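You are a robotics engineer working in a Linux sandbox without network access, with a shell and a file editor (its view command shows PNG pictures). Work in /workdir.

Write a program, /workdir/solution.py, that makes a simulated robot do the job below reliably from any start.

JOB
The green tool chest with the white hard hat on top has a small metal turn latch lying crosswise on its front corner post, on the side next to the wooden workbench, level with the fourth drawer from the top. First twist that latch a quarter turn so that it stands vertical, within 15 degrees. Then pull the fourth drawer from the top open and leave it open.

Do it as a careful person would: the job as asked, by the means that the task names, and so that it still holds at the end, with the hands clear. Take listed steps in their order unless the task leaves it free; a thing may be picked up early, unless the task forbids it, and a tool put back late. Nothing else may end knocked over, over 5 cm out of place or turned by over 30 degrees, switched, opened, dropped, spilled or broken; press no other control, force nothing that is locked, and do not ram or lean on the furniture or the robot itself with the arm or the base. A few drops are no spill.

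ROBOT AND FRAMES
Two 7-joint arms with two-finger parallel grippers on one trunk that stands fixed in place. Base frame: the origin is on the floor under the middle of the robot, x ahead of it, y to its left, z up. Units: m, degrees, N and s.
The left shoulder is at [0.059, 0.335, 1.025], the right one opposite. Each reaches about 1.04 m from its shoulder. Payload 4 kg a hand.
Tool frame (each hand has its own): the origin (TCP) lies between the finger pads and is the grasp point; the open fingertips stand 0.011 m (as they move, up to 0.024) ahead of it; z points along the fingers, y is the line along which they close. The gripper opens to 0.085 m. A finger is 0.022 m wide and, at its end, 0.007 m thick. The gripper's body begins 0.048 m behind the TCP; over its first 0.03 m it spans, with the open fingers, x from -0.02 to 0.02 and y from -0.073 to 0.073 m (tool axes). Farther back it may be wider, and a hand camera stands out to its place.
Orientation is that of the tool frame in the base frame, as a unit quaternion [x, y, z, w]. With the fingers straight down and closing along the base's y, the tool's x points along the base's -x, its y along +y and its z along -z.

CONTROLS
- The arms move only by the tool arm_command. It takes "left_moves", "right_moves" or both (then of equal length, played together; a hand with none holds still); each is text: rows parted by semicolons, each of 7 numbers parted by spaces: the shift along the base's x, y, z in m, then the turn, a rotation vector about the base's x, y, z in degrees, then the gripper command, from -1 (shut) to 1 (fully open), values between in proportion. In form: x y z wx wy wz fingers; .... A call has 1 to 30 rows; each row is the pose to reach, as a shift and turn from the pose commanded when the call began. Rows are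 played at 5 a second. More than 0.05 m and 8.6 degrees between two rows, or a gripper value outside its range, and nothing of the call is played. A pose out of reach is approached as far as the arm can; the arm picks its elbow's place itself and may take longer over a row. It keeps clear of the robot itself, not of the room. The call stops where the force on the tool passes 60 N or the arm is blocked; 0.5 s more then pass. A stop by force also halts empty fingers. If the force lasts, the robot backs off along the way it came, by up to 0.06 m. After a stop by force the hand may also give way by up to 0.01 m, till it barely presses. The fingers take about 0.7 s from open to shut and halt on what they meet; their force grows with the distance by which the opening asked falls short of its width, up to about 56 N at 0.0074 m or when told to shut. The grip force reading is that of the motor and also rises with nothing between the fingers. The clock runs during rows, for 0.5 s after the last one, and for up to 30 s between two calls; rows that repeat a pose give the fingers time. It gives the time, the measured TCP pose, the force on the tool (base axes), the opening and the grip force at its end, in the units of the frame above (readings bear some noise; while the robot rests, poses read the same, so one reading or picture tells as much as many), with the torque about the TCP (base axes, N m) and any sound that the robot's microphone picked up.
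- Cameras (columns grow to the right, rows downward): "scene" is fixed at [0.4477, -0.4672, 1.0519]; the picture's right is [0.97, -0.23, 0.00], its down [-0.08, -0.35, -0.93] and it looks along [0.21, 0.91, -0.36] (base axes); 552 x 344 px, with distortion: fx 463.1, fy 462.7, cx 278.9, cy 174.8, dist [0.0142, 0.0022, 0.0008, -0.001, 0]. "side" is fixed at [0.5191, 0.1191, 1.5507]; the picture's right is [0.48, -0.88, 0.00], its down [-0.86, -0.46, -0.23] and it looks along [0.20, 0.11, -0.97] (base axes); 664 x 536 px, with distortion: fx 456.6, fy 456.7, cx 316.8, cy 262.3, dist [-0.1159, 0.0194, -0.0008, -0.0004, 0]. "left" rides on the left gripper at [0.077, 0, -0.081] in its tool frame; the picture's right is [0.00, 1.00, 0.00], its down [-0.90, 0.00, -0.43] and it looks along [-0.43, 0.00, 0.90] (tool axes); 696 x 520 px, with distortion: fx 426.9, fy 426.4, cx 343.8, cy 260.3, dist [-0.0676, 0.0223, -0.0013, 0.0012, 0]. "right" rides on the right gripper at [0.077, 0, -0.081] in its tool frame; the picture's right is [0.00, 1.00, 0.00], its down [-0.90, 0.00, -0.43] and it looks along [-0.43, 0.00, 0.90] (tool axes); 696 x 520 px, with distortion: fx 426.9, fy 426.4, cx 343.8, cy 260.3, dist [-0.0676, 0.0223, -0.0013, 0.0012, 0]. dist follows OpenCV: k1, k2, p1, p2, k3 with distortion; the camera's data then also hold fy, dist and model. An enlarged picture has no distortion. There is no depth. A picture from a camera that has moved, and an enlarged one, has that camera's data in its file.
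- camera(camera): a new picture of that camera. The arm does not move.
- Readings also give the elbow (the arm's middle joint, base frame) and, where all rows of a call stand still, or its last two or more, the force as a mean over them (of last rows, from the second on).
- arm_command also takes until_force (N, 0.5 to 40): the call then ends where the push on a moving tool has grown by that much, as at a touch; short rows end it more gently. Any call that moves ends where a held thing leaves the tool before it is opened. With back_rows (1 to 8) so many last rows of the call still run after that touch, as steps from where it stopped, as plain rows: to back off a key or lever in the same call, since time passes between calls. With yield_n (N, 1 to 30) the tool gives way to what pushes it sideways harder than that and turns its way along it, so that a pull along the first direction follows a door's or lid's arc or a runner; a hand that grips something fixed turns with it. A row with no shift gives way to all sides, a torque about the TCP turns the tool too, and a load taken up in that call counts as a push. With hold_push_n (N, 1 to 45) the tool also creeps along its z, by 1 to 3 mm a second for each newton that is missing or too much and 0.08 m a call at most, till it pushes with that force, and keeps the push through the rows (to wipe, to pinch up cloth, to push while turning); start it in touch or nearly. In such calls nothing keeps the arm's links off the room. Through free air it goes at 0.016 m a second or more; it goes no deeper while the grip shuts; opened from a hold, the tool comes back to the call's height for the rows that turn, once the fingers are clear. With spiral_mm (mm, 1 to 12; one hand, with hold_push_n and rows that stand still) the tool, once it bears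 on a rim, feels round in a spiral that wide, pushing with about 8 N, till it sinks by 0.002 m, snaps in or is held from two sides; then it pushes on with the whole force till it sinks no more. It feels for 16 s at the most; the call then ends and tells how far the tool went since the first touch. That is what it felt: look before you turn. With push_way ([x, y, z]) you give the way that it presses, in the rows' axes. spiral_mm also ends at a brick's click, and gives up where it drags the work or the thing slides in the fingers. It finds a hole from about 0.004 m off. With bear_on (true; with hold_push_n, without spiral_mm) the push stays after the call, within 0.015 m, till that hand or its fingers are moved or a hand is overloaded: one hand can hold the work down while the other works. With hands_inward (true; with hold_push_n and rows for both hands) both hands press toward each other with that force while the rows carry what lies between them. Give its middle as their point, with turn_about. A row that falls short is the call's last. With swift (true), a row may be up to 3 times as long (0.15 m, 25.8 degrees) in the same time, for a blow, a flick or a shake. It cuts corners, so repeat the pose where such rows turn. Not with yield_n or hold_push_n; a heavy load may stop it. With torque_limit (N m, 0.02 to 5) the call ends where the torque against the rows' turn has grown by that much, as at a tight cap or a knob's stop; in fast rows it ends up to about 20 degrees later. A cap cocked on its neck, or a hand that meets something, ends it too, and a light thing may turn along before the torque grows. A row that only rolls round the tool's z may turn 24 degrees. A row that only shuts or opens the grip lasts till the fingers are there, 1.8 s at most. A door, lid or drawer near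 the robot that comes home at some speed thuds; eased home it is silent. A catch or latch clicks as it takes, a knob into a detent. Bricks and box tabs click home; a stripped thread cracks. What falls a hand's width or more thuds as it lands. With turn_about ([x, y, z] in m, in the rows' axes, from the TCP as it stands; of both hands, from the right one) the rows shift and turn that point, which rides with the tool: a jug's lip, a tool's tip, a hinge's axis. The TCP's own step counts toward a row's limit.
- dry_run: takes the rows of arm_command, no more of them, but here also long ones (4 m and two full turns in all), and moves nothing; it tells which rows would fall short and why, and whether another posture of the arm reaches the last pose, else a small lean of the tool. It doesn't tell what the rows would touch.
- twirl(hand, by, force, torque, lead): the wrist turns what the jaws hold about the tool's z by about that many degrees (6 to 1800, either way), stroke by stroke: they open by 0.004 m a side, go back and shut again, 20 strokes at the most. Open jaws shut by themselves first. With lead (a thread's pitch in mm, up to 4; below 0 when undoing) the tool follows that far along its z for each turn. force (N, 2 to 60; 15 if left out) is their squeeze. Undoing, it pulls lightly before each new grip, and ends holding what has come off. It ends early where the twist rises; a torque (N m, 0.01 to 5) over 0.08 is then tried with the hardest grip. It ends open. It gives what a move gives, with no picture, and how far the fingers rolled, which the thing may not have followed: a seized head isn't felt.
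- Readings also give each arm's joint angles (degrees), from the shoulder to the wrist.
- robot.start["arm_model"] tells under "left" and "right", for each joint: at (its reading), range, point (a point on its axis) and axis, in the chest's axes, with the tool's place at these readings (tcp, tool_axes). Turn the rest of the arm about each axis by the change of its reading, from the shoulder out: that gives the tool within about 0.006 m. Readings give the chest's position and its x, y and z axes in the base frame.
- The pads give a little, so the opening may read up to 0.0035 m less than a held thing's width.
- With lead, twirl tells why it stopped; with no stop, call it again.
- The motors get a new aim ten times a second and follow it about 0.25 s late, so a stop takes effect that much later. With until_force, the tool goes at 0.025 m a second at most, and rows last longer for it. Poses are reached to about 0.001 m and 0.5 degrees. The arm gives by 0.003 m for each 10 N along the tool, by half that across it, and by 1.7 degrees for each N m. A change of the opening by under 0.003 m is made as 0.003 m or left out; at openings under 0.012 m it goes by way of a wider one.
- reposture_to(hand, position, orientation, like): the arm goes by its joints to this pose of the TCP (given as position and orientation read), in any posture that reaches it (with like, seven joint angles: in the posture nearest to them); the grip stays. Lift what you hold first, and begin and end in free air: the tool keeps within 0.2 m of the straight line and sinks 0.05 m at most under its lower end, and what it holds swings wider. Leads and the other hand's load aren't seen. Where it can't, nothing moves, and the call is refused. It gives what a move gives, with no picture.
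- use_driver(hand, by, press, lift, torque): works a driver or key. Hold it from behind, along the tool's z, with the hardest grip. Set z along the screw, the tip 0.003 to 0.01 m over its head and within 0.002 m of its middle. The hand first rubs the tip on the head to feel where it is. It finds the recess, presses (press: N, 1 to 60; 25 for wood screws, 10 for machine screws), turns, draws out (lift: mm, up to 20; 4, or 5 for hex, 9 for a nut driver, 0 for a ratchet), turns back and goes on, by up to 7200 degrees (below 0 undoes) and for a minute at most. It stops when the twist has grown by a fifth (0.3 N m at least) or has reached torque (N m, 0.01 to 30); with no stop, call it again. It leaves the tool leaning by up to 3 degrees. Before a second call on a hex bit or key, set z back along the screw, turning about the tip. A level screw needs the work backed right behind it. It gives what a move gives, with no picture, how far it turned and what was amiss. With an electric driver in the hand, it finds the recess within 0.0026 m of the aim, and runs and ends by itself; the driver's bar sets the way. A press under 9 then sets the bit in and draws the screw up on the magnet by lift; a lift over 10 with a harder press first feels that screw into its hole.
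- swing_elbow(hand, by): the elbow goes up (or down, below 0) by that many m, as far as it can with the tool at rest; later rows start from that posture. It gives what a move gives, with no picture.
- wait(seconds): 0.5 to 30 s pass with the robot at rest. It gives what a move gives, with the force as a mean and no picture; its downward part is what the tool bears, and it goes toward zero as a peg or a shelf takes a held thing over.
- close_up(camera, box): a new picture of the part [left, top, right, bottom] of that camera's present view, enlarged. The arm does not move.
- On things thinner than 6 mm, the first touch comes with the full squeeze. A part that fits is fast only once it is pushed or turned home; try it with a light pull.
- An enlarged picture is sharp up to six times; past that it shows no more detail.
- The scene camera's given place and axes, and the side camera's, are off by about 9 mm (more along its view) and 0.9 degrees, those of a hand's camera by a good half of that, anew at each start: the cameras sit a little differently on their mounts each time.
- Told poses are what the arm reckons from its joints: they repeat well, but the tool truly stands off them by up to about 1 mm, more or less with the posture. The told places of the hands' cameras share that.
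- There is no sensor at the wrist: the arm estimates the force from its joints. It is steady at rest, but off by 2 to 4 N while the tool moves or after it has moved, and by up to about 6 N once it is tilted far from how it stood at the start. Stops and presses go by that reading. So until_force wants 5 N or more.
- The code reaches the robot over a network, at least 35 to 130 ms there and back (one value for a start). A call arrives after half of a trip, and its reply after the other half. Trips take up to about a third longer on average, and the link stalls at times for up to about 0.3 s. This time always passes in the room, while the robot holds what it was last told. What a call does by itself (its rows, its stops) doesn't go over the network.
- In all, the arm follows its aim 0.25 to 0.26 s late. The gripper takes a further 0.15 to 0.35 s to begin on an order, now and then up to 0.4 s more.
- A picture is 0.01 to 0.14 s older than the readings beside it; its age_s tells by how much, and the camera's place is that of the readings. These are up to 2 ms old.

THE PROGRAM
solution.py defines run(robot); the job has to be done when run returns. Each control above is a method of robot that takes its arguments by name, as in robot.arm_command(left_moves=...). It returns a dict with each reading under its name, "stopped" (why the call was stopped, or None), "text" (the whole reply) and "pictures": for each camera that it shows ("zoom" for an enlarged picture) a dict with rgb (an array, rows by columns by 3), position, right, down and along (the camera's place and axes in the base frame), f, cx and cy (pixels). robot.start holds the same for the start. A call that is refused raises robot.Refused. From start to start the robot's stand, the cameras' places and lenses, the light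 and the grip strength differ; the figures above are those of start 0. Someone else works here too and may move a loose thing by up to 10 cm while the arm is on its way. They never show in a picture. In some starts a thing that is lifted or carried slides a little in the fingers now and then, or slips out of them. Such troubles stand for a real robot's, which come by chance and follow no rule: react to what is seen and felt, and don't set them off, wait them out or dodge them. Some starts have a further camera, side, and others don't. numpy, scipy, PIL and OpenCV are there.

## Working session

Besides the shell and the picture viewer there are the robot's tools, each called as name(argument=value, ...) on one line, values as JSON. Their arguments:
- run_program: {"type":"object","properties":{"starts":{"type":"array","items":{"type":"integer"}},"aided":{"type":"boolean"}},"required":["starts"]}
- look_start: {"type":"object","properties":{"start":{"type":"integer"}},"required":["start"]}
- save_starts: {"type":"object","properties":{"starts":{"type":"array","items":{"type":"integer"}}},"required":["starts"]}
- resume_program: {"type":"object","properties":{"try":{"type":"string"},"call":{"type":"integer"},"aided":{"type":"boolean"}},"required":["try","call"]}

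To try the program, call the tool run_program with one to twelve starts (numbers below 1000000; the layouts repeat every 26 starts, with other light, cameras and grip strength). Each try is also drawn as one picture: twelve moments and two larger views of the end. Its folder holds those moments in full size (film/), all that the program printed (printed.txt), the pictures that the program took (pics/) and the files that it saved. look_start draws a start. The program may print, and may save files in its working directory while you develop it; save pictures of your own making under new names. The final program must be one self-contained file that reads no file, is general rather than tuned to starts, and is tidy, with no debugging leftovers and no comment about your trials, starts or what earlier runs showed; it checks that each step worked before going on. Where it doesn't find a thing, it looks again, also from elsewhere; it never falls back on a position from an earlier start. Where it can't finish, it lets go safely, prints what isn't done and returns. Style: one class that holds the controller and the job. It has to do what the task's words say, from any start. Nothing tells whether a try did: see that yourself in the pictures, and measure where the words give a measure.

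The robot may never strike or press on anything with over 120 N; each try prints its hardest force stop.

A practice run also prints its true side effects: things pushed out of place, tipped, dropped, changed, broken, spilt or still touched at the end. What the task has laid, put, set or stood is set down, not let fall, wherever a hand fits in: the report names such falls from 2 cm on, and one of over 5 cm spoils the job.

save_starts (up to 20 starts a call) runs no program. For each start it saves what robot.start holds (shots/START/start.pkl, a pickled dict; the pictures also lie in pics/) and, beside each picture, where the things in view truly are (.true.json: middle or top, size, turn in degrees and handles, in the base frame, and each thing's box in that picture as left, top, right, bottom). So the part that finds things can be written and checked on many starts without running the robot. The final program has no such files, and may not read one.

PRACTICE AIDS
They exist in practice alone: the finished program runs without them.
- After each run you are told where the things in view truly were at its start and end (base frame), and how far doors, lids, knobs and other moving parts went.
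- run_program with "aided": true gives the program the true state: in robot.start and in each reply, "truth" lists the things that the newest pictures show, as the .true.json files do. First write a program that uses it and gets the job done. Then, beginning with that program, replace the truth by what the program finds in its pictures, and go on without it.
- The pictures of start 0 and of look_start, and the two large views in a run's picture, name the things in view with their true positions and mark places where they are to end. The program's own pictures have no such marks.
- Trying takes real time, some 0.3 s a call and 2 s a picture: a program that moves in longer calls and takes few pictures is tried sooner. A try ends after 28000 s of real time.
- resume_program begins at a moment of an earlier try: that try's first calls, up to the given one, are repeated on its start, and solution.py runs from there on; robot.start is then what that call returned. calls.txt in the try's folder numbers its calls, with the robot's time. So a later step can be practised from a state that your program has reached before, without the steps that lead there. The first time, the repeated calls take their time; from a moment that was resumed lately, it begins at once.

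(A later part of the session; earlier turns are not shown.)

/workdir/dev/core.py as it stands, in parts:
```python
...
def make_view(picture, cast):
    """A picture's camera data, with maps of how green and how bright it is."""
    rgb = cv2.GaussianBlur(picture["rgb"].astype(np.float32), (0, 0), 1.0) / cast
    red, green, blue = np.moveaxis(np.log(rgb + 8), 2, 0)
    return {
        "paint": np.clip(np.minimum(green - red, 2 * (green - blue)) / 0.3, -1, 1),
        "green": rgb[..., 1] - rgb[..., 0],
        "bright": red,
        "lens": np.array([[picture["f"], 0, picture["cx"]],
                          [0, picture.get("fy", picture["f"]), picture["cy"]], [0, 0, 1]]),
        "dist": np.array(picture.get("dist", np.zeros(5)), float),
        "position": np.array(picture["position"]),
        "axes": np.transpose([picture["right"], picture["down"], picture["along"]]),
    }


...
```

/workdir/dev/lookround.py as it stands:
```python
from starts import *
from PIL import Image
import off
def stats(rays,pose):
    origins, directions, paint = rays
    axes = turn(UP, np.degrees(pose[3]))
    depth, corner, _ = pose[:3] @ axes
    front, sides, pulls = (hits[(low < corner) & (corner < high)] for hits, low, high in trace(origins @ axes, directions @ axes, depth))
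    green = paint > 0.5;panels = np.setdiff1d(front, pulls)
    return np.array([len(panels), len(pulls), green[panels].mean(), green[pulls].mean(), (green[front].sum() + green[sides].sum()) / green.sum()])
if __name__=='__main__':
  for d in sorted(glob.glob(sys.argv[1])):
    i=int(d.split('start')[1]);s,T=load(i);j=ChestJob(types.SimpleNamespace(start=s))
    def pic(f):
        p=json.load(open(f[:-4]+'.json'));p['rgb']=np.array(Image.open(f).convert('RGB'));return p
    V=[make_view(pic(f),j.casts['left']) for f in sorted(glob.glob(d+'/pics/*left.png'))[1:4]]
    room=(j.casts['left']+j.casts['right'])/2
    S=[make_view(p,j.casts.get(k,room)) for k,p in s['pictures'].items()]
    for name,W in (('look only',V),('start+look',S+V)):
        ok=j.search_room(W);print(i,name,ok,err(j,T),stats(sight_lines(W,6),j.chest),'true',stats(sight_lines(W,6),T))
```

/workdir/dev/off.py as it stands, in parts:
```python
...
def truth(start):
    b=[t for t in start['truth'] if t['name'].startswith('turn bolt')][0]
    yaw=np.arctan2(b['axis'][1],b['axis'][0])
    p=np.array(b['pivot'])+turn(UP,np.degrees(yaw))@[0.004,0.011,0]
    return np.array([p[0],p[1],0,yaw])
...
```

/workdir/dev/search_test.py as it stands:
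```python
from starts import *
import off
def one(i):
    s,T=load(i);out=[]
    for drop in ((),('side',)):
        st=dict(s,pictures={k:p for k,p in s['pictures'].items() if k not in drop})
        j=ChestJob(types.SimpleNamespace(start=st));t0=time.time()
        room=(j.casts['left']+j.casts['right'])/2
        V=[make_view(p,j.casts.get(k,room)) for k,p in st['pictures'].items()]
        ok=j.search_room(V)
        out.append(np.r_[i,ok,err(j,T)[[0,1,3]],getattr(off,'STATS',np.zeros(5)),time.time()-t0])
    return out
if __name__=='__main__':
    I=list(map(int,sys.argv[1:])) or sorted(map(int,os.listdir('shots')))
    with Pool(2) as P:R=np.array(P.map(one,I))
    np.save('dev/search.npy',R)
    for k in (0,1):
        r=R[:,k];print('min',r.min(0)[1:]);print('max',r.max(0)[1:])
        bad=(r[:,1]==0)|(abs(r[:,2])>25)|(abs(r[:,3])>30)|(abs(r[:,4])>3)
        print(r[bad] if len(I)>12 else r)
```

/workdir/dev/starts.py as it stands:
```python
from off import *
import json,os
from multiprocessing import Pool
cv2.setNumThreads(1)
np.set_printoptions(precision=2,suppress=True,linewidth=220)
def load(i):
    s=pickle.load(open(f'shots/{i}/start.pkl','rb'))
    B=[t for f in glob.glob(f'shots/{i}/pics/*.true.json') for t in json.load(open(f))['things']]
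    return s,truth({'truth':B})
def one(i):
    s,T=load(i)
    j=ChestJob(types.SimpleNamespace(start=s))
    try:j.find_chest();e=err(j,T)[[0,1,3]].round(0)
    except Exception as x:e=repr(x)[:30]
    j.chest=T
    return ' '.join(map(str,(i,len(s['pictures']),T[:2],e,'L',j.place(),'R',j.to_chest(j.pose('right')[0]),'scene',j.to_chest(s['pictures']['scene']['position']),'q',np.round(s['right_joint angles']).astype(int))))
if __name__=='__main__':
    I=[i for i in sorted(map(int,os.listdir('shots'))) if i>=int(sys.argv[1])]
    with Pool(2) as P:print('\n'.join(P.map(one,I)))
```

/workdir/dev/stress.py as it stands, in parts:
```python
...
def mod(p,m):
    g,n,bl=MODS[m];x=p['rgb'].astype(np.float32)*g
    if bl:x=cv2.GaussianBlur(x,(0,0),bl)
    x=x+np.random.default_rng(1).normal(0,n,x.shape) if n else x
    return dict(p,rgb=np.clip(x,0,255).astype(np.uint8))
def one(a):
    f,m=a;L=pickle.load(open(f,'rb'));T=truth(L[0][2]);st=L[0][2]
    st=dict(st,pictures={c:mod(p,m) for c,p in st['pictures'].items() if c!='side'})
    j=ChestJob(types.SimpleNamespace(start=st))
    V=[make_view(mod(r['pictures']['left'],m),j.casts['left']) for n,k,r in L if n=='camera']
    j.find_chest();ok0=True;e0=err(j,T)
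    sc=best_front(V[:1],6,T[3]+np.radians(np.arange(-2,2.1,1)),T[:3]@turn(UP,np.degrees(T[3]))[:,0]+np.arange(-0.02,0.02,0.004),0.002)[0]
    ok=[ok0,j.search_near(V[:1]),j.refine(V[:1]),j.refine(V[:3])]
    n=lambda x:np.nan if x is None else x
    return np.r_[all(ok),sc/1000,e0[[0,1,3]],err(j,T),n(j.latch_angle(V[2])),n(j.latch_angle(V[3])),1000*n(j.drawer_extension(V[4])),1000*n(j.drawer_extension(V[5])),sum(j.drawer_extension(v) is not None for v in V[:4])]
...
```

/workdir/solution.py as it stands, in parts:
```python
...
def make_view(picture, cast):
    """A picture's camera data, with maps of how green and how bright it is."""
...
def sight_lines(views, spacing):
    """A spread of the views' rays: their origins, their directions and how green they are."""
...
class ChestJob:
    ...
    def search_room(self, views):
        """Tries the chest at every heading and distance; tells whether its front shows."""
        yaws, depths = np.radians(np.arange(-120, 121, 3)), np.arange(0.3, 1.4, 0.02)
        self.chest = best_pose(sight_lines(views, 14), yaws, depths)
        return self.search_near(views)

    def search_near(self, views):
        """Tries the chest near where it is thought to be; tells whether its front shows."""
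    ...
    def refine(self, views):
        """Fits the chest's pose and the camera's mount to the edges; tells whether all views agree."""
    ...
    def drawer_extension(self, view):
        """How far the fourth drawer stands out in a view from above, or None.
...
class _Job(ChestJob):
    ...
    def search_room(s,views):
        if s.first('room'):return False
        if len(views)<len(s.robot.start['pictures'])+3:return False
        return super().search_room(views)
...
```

run_program(starts=[11,2,12], aided=true)

```text
start 11: the program ran to its end; ended at 44 s after 17 calls; force stops 0; side effects: none; picture: runs/021_start11/film.png
truly, at the start (base frame, m): turn bolt of the tool chest middle [0.884, 0.495, 0.585], turned to 0.0 degrees (shut 0.0, open 90.0); fourth tool chest drawer middle [1.026, 0.18, 0.592], slid to 0.0 (shut 0.0, open 0.375); new nine-volt battery middle [0.52, 0.72, 0.888], turned 180.0 degrees; smoke alarm test button middle [0.622, 0.74, 0.92], slid to -0.0 (shut 0.0, open 0.003); smoke alarm middle [0.65, 0.74, 0.898], turned 0.0 degrees
truly, at the end (base frame, m): turn bolt of the tool chest middle [0.884, 0.495, 0.585], turned to 0.0 degrees (shut 0.0, open 90.0); fourth tool chest drawer middle [1.026, 0.18, 0.592], slid to 0.0 (shut 0.0, open 0.375); joist hanger middle [0.738, 0.757, 0.318], turned -6.0 degrees; joist hanger middle [0.864, 0.755, 0.318], turned 3.0 degrees; third tool chest drawer middle [1.026, 0.18, 0.685], slid to 0.0 (shut 0.0, open 0.375); fifth tool chest drawer middle [1.02, 0.18, 0.433], slid to 0.0 (shut 0.0, open 0.375); smoke alarm middle [0.65, 0.74, 0.898], turned 0.0 degrees; moisture meter middle [0.851, 0.763, 0.893], turned -88.0 degrees; old nine-volt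 battery middle [0.678, 0.74, 0.91], turned 0.0 degrees; joist hanger middle [0.612, 0.757, 0.318], turned -5.0 degrees; voltage tester middle [0.949, 0.748, 0.89], turned -95.0 degrees; second tool chest drawer middle [1.026, 0.18, 0.779], slid to 0.0 (shut 0.0, open 0.375); moisture meter button middle [0.849, 0.794, 0.91], slid to -0.0 (shut 0.0, open 0.003); smoke alarm test button middle [0.622, 0.74, 0.92], slid to -0.0 (shut 0.0, open 0.003)
truly, parts that move: turn bolt of the tool chest turns from 0 (shut) to 90 (open) degrees: 0 at the start, 0 to 0 on the way, 0 at the end; fourth tool chest drawer slides from 0 (shut) to 375 (open) mm: 0 at the start, 0 to 0 on the way, 0 at the end; smoke alarm test button slides from 0 (shut) to 3 (open) mm: -0 at the start, -0 to -0 on the way, -0 at the end; second tool chest drawer slides from 0 (shut) to 375 (open) mm: 0 at the start, 0 to 0 on the way, 0 at the end; third tool chest drawer slides from 0 (shut) to 375 (open) mm: 0 at the start, 0 to 0 on the way, 0 at the end; top tool chest drawer slides from 0 (shut) to 375 (open) mm: 0 at the start, 0 to 0 on the way, 0 at the end; fifth tool chest drawer slides from 0 (shut) to 375 (open) mm: 0 at the start, 0 to 0 on the way, 0 at the end; moisture meter button slides from 0 (shut) to 3 (open) mm: -0 at the start, -0 to -0 on the way, -0 at the end
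Not done: twist the latch upright, pull the fourth drawer open (test over, angle 0.5).

start 2: the program ran to its end; ended at 40 s after 17 calls; force stops 0; side effects: none; picture: runs/021_start2/film.png
truly, at the start (base frame, m): turn bolt of the tool chest middle [0.693, -0.204, 0.585], turned to 0.0 degrees (shut 0.0, open 90.0); fourth tool chest drawer middle [0.57, -0.528, 0.592], slid to 0.0 (shut 0.0, open 0.375); top tool chest drawer middle [0.57, -0.528, 0.872], slid to 0.0 (shut 0.0, open 0.375); second tool chest drawer middle [0.57, -0.528, 0.779], slid to 0.0 (shut 0.0, open 0.375); third tool chest drawer middle [0.57, -0.528, 0.685], slid to 0.0 (shut 0.0, open 0.375); new nine-volt battery middle [0.594, 0.212, 0.888], turned 135.0 degrees; smoke alarm test button middle [0.68, 0.154, 0.92], slid to -0.0 (shut 0.0, open 0.003); smoke alarm middle [0.7, 0.134, 0.898], turned -45.0 degrees; caulking gun middle [0.518, -0.698, 0.983], turned 143.0 degrees; old nine-volt battery middle [0.72, 0.115, 0.91], turned -45.0 degrees; hard hat middle [0.735, -0.495, 1.03], turned -155.0 degrees; laser measure middle [0.481, 0.382, 0.894], turned -135.0 degrees
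truly, at the end (base frame, m): turn bolt of the tool chest middle [0.693, -0.204, 0.585], turned to 0.0 degrees (shut 0.0, open 90.0); fourth tool chest drawer middle [0.57, -0.528, 0.592], slid to 0.0 (shut 0.0, open 0.375); top tool chest drawer middle [0.57, -0.528, 0.872], slid to 0.0 (shut 0.0, open 0.375); joist hanger middle [0.774, 0.085, 0.318], turned -51.0 degrees; joist hanger middle [0.862, -0.006, 0.318], turned -42.0 degrees; third tool chest drawer middle [0.57, -0.528, 0.685], slid to 0.0 (shut 0.0, open 0.375); smoke alarm middle [0.7, 0.134, 0.898], turned -45.0 degrees; old nine-volt battery middle [0.72, 0.115, 0.91], turned -45.0 degrees; joist hanger middle [0.685, 0.173, 0.318], turned -50.0 degrees; moisture meter middle [0.858, 0.009, 0.893], turned -133.0 degrees; fifth tool chest drawer middle [0.566, -0.523, 0.433], slid to 0.0 (shut 0.0, open 0.375); second tool chest drawer middle [0.57, -0.528, 0.779], slid to 0.0 (shut 0.0, open 0.375); voltage tester middle [0.917, -0.071, 0.89], turned -140.0 degrees; smoke alarm test button middle [0.68, 0.154, 0.92], slid to -0.0 (shut 0.0, open 0.003); caulking gun middle [0.518, -0.698, 0.983], turned 143.0 degrees
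truly, parts that move: turn bolt of the tool chest turns from 0 (shut) to 90 (open) degrees: 0 at the start, 0 to 0 on the way, 0 at the end; fourth tool chest drawer slides from 0 (shut) to 375 (open) mm: 0 at the start, 0 to 0 on the way, 0 at the end; top tool chest drawer slides from 0 (shut) to 375 (open) mm: 0 at the start, 0 to 0 on the way, 0 at the end; second tool chest drawer slides from 0 (shut) to 375 (open) mm: 0 at the start, 0 to 0 on the way, 0 at the end; third tool chest drawer slides from 0 (shut) to 375 (open) mm: 0 at the start, 0 to 0 on the way, 0 at the end; smoke alarm test button slides from 0 (shut) to 3 (open) mm: -0 at the start, -0 to -0 on the way, -0 at the end; fifth tool chest drawer slides from 0 (shut) to 375 (open) mm: 0 at the start, 0 to 0 on the way, 0 at the end
Not done: twist the latch upright, pull the fourth drawer open (test over, angle 0.5).

start 12: the program ran to its end; ended at 41 s after 17 calls; force stops 0; side effects: none; picture: runs/021_start12/film.png
truly, at the start (base frame, m): turn bolt of the tool chest middle [0.693, -0.134, 0.585], turned to 0.0 degrees (shut 0.0, open 90.0); fourth tool chest drawer middle [0.57, -0.457, 0.592], slid to 0.0 (shut 0.0, open 0.375); smoke alarm middle [0.7, 0.205, 0.898], turned -45.0 degrees; top tool chest drawer middle [0.57, -0.457, 0.872], slid to 0.0 (shut 0.0, open 0.375); second tool chest drawer middle [0.57, -0.457, 0.779], slid to 0.0 (shut 0.0, open 0.375); third tool chest drawer middle [0.57, -0.457, 0.685], slid to 0.0 (shut 0.0, open 0.375); moisture meter middle [0.858, 0.08, 0.893], turned -133.0 degrees; voltage tester middle [0.917, -0.001, 0.89], turned -140.0 degrees; laser measure middle [0.481, 0.453, 0.894], turned -135.0 degrees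; hard hat middle [0.735, -0.424, 1.03], turned -155.0 degrees
truly, at the end (base frame, m): turn bolt of the tool chest middle [0.693, -0.134, 0.585], turned to 0.0 degrees (shut 0.0, open 90.0); fourth tool chest drawer middle [0.57, -0.457, 0.592], slid to 0.0 (shut 0.0, open 0.375); joist hanger middle [0.774, 0.156, 0.318], turned -51.0 degrees; joist hanger middle [0.862, 0.065, 0.318], turned -42.0 degrees; top tool chest drawer middle [0.57, -0.457, 0.872], slid to 0.0 (shut 0.0, open 0.375); smoke alarm middle [0.7, 0.205, 0.898], turned -45.0 degrees; third tool chest drawer middle [0.57, -0.457, 0.685], slid to 0.0 (shut 0.0, open 0.375); moisture meter middle [0.858, 0.08, 0.893], turned -133.0 degrees; joist hanger middle [0.685, 0.244, 0.318], turned -50.0 degrees; fifth tool chest drawer middle [0.566, -0.453, 0.433], slid to 0.0 (shut 0.0, open 0.375); voltage tester middle [0.917, -0.001, 0.89], turned -140.0 degrees; moisture meter button middle [0.879, 0.102, 0.91], slid to -0.0 (shut 0.0, open 0.003); second tool chest drawer middle [0.57, -0.457, 0.779], slid to 0.0 (shut 0.0, open 0.375)
truly, parts that move: turn bolt of the tool chest turns from 0 (shut) to 90 (open) degrees: 0 at the start, 0 to 0 on the way, 0 at the end; fourth tool chest drawer slides from 0 (shut) to 375 (open) mm: 0 at the start, 0 to 0 on the way, 0 at the end; top tool chest drawer slides from 0 (shut) to 375 (open) mm: 0 at the start, 0 to 0 on the way, 0 at the end; second tool chest drawer slides from 0 (shut) to 375 (open) mm: 0 at the start, 0 to 0 on the way, 0 at the end; third tool chest drawer slides from 0 (shut) to 375 (open) mm: 0 at the start, 0 to 0 on the way, 0 at the end; smoke alarm test button slides from 0 (shut) to 3 (open) mm: -0 at the start,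 -0 to -0 on the way, -0 at the end; moisture meter button slides from 0 (shut) to 3 (open) mm: -0 at the start, -0 to -0 on the way, -0 at the end; fifth tool chest drawer slides from 0 (shut) to 375 (open) mm: 0 at the start, 0 to 0 on the way, 0 at the end
Not done: twist the latch upright, pull the fourth drawer open (test over, angle 1.0).
```

```bash
cd /workdir; export OMP_NUM_THREADS=1 OPENBLAS_NUM_THREADS=1; cp dev/core.py solution.py; cp dev/core.py dev/core_v5.py
sed -i 's/^    sc=best_front.*/    sc=0/; s/j.find_chest();ok0=True;/ok0=j.search_room([make_view(p,j.casts.get(k,(j.casts["left"]+j.casts["right"])\/2)) for k,p in st["pictures"].items()]);/' dev/stress.py
time python dev/stress.py; python -m pyflakes solution.py 2>&1 | head; awk 'length>112{print FILENAME": "FNR": "length}' solution.py
```

```text
plain ok 13 nan [0 0 0 0]
  min [  0.  -14.2 -12.1  -1.   -2.1  -1.3  -0.5  -0.3   0.5  90.  138.5 357.5   0. ]
  max [  0.    2.    4.2   1.5  -0.2   1.3   0.8  -0.    1.5  92.5 142.  360.5   0. ]
warm ok 13 nan [0 0 0 0]
  min [  0.  -14.2 -12.1  -1.   -2.2  -1.3  -0.5  -0.3   0.5  90.  138.5 357.5   0. ]
  max [  0.    2.    4.2   1.5  -0.1   1.3   0.9  -0.    1.5  92.5 142.  360.5   0. ]
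cool ok 13 nan [0 0 0 0]
  min [  0.  -14.2 -12.1  -1.   -2.   -1.3  -0.5  -0.3   0.5  90.  138.5 357.5   0. ]
  max [  0.    2.    4.2   1.5  -0.2   1.3   0.9  -0.    1.5  92.5 142.  360.5   0. ]
magenta ok 13 nan [0 0 0 0]
  min [  0.  -14.2 -12.1  -1.   -2.   -1.3  -0.5  -0.3   0.5  90.  138.5 357.5   0. ]
  max [  0.    2.    4.2   1.5  -0.1   1.3   0.9  -0.    1.5  92.  142.  360.5   0. ]
greenish ok 13 nan [0 0 0 0]
  min [  0.  -14.2 -12.1  -1.   -2.1  -1.3  -0.5  -0.3   0.5  90.  138.5 357.5   0. ]
  max [  0.    2.    4.2   1.5  -0.2   1.3   0.8  -0.    1.5  92.  142.  360.5   0. ]
darknoisy ok 13 nan [0 0 0 0]
  min [  0.  -13.9 -12.1  -1.   -1.8  -1.   -0.7  -0.4  -0.5  88.5 137.5 357.5   0. ]
  max [  0.    2.    4.2   1.    0.5   1.2   0.7   0.1   1.5  92.  142.  360.5   0. ]
bright ok 12 nan [0 0 0 1]
  min [  0.  -14.2 -12.1  -1.   -1.8  -1.2  -0.5  -0.3   0.5  90.  137.5 356.5   0. ]
  max [  0.    2.    4.2   1.5  -0.3   1.2   0.8  -0.    1.5  92.5 142.  360.5   0. ]
python3.13: No module named pyflakes
solution.py: 639: 113
real	3m2.246s
user	5m36.601s
sys	0m1.467s
```

```bash
cd /workdir; export OMP_NUM_THREADS=1 OPENBLAS_NUM_THREADS=1
cat > dev/bright.py <<'EOF'
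from stress import *
from lookround import stats
np.set_printoptions(precision=2)
def two(f):
    m='bright';L=pickle.load(open(f,'rb'));T=truth(L[0][2]);st=L[0][2]
    st=dict(st,pictures={c:mod(p,m) for c,p in st['pictures'].items() if c!='side'})
    j=ChestJob(types.SimpleNamespace(start=st))
    V=[make_view(mod(r['pictures']['left'],m),j.casts['left']) for n,k,r in L if n=='camera']
    S=[make_view(p,j.casts.get(k,(j.casts["left"]+j.casts["right"])/2)) for k,p in st["pictures"].items()]
    ok=[j.search_room(S)];a=stats(sight_lines(S,6),j.chest)
    ok+=[j.search_near(V[:1]),j.refine(V[:1]),j.refine(V[:3])]
    return f.split('/')[1],[bool(o) for o in ok],a,int(L[0][2]['pictures']['left']['rgb'].mean()),j.drawer_extension(V[5])
if __name__=='__main__':
    with Pool(2) as P:
        for r in P.map(two,sorted(glob.glob('runs/00[78]_start*/log.pkl'))):print(*r)
EOF
python dev/bright.py; sed -n 639p solution.py
```

```text
007_start1 [True, True, True, True] [3690.   1989.      0.74    0.06    0.99] 94 0.35850000000000026
007_start2 [True, True, True, True] [3461.   6016.      0.75    0.03    0.98] 93 0.35950000000000026
007_start5 [True, True, True, True] [4468.   5456.      0.68    0.08    0.96] 82 0.35850000000000026
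008_start12 [True, True, True, True] [3326.   5167.      0.69    0.06    0.98] 105 0.35750000000000026
008_start14 [True, True, True, True] [3582.   5562.      0.68    0.04    0.99] 116 None
008_start16 [True, True, True, True] [3568.   5587.      0.69    0.05    0.94] 93 0.35650000000000026
008_start22 [True, True, True, True] [3989.   5093.      0.68    0.08    0.99] 88 0.35950000000000026
008_start3 [True, True, True, True] [3739.   1639.      0.75    0.08    0.96] 81 0.35850000000000026
008_start4 [True, True, True, True] [3758.   1769.      0.75    0.05    0.97] 95 0.36000000000000026
008_start6 [True, True, True, True] [3888.   1765.      0.74    0.13    0.98] 95 0.35850000000000026
008_start7 [True, True, True, True] [3267.   2220.      0.79    0.03    0.98] 94 0.35850000000000026
008_start8 [False, True, True, True] [4107.   5933.      0.67    0.06    0.8 ] 89 0.35850000000000026
008_start9 [True, True, True, True] [3645.   2094.      0.73    0.1     0.97] 102 0.36050000000000026
        print(f"Done: the latch is turned by {angle:.0f} degrees and the drawer is {self.drawer_out:.2f} m out.")
```

```bash
cd /workdir; export OMP_NUM_THREADS=1 OPENBLAS_NUM_THREADS=1
python - <<'EOF'
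s=open('dev/core.py').read()
s=s.replace('''    rgb = cv2.GaussianBlur(picture["rgb"].astype(np.float32), (0, 0), 1.0) / cast
    red,''','''    balanced = np.minimum(picture["rgb"] / cast, 255 / cast.max())
    rgb = cv2.GaussianBlur(balanced, (0, 0), 1.0)
    red,''')
s=s.replace('''print(f"Done: the latch is turned by {angle:.0f} degrees and the drawer is {self.drawer_out:.2f} m out.")''','''print(f"Done: the latch is turned {angle:.0f} degrees, the drawer is {self.drawer_out:.2f} m out.")''')
open('dev/core.py','w').write(s)
EOF
python dev/bright.py; python dev/stress.py
```

```text
007_start1 [True, True, True, True] [3690.   1989.      0.74    0.06    0.99] 94 0.35900000000000026
007_start2 [True, True, True, True] [3461.   6016.      0.75    0.03    0.98] 93 0.35950000000000026
007_start5 [True, True, True, True] [4468.   5456.      0.68    0.08    0.96] 82 0.35850000000000026
008_start12 [True, True, True, True] [3326.   5167.      0.69    0.06    0.98] 105 0.35750000000000026
008_start14 [True, True, True, True] [3582.   5562.      0.68    0.04    0.99] 116 None
008_start16 [True, True, True, True] [3568.   5587.      0.69    0.05    0.98] 93 None
008_start22 [True, True, True, True] [3989.   5093.      0.68    0.08    0.99] 88 0.35950000000000026
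008_start3 [True, True, True, True] [3739.   1639.      0.75    0.08    0.96] 81 0.35850000000000026
008_start4 [True, True, True, True] [3758.   1769.      0.75    0.05    0.97] 95 0.35950000000000026
008_start6 [True, True, True, True] [3888.   1765.      0.74    0.13    0.98] 95 0.35850000000000026
008_start7 [True, True, True, True] [3267.   2220.      0.79    0.03    0.98] 94 0.35850000000000026
008_start8 [True, True, True, True] [4165.   5737.      0.71    0.03    0.97] 89 0.35850000000000026
008_start9 [True, True, True, True] [3645.   2094.      0.73    0.1     0.97] 102 0.36050000000000026
plain ok 13 nan [0 0 0 0]
  min [  0.  -14.2 -12.1  -1.   -2.1  -1.3  -0.5  -0.3   0.5  90.  138.5 357.5   0. ]
  max [  0.    2.    4.2   1.5  -0.1   1.3   0.8  -0.    1.5  92.5 142.  360.5   0. ]
warm ok 13 nan [0 0 0 0]
  min [  0.  -14.2 -12.1  -1.   -1.6  -1.3  -0.5  -0.3   0.5  89.5 138.5 358.    0. ]
  max [  0.    2.    4.2   1.5  -0.2   1.3   0.9  -0.    1.5  92.5 142.  360.5   0. ]
cool ok 13 nan [0 0 0 0]
  min [  0.  -14.2 -12.1  -1.   -1.6  -1.3  -0.5  -0.3   0.5  90.  138.5 358.    0. ]
  max [  0.    2.    4.2   1.5  -0.2   1.3   0.9  -0.    1.5  92.5 142.  360.5   0. ]
magenta ok 13 nan [0 0 0 0]
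  min [  0.  -14.2 -12.1  -1.   -1.7  -1.3  -0.5  -0.3   0.5  90.  138.5 357.5   0. ]
  max [  0.    2.    4.2   1.5  -0.1   1.3   0.9  -0.    1.5  92.  142.  360.5   0. ]
greenish ok 13 nan [0 0 0 0]
  min [  0.  -14.2 -12.1  -1.   -2.1  -1.3  -0.5  -0.3   0.5  90.  138.5 357.5   0. ]
  max [  0.    2.    4.2   1.5  -0.2   1.3   0.8  -0.    1.5  92.  142.  360.5   0. ]
darknoisy ok 13 nan [0 0 0 0]
  min [  0.  -13.9 -12.1  -1.   -1.8  -1.   -0.7  -0.4  -0.5  88.5 137.5 357.5   0. ]
  max [  0.    2.    4.2   1.    0.5   1.2   0.7   0.1   1.5  92.  142.  360.5   0. ]
bright ok 13 nan [0 0 0 2]
  min [  0.  -14.2 -12.1  -1.   -1.7  -1.2  -0.5  -0.3   0.5  90.  137.5 357.5   0. ]
  max [  0.    2.    4.2   1.5   0.4   1.3   0.8  -0.    1.5  92.5 142.  360.5   0. ]
```

```bash
cd /workdir; export OMP_NUM_THREADS=1 OPENBLAS_NUM_THREADS=1
sed -i "s/getattr(off,'STATS',np.zeros(5))/stats(sight_lines(V,6),j.chest)/; s/^import off$/from lookround import stats/" dev/search_test.py; time python dev/search_test.py
```

```text
min [   1.    -16.21  -20.59   -1.5  1991.   1185.      0.58    0.02    0.88    2.04]
max [   1.     11.58   20.29    2.5  5551.   7569.      0.8     0.14    0.98    2.81]
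[]
min [   1.    -18.71  -20.21   -1.5  1939.    947.      0.57    0.01    0.92    1.67]
max [   1.      9.98   25.06    2.5  4956.   6251.      0.81    0.22    1.      2.37]
[]
real	6m12.354s
user	12m2.352s
sys	0m2.044s
```

```bash
cd /workdir; cp dev/core.py solution.py; cp dev/core.py dev/core_v6.py; python - <<'EOF'
import ast,re
s=open('solution.py').read();t=ast.parse(s)
names=[n.id for n in ast.walk(t) if isinstance(n,ast.Name) and isinstance(n.ctx,ast.Store) and n.id.isupper()]+[n.name for n in ast.walk(t) if isinstance(n,ast.FunctionDef)]
print('unused:',[n for n in names if len(re.findall(r'\b'+n+r'\b',s))<2],len(s.splitlines()),'lines')
EOF
```

```text
unused: ['__init__'] 653 lines
```

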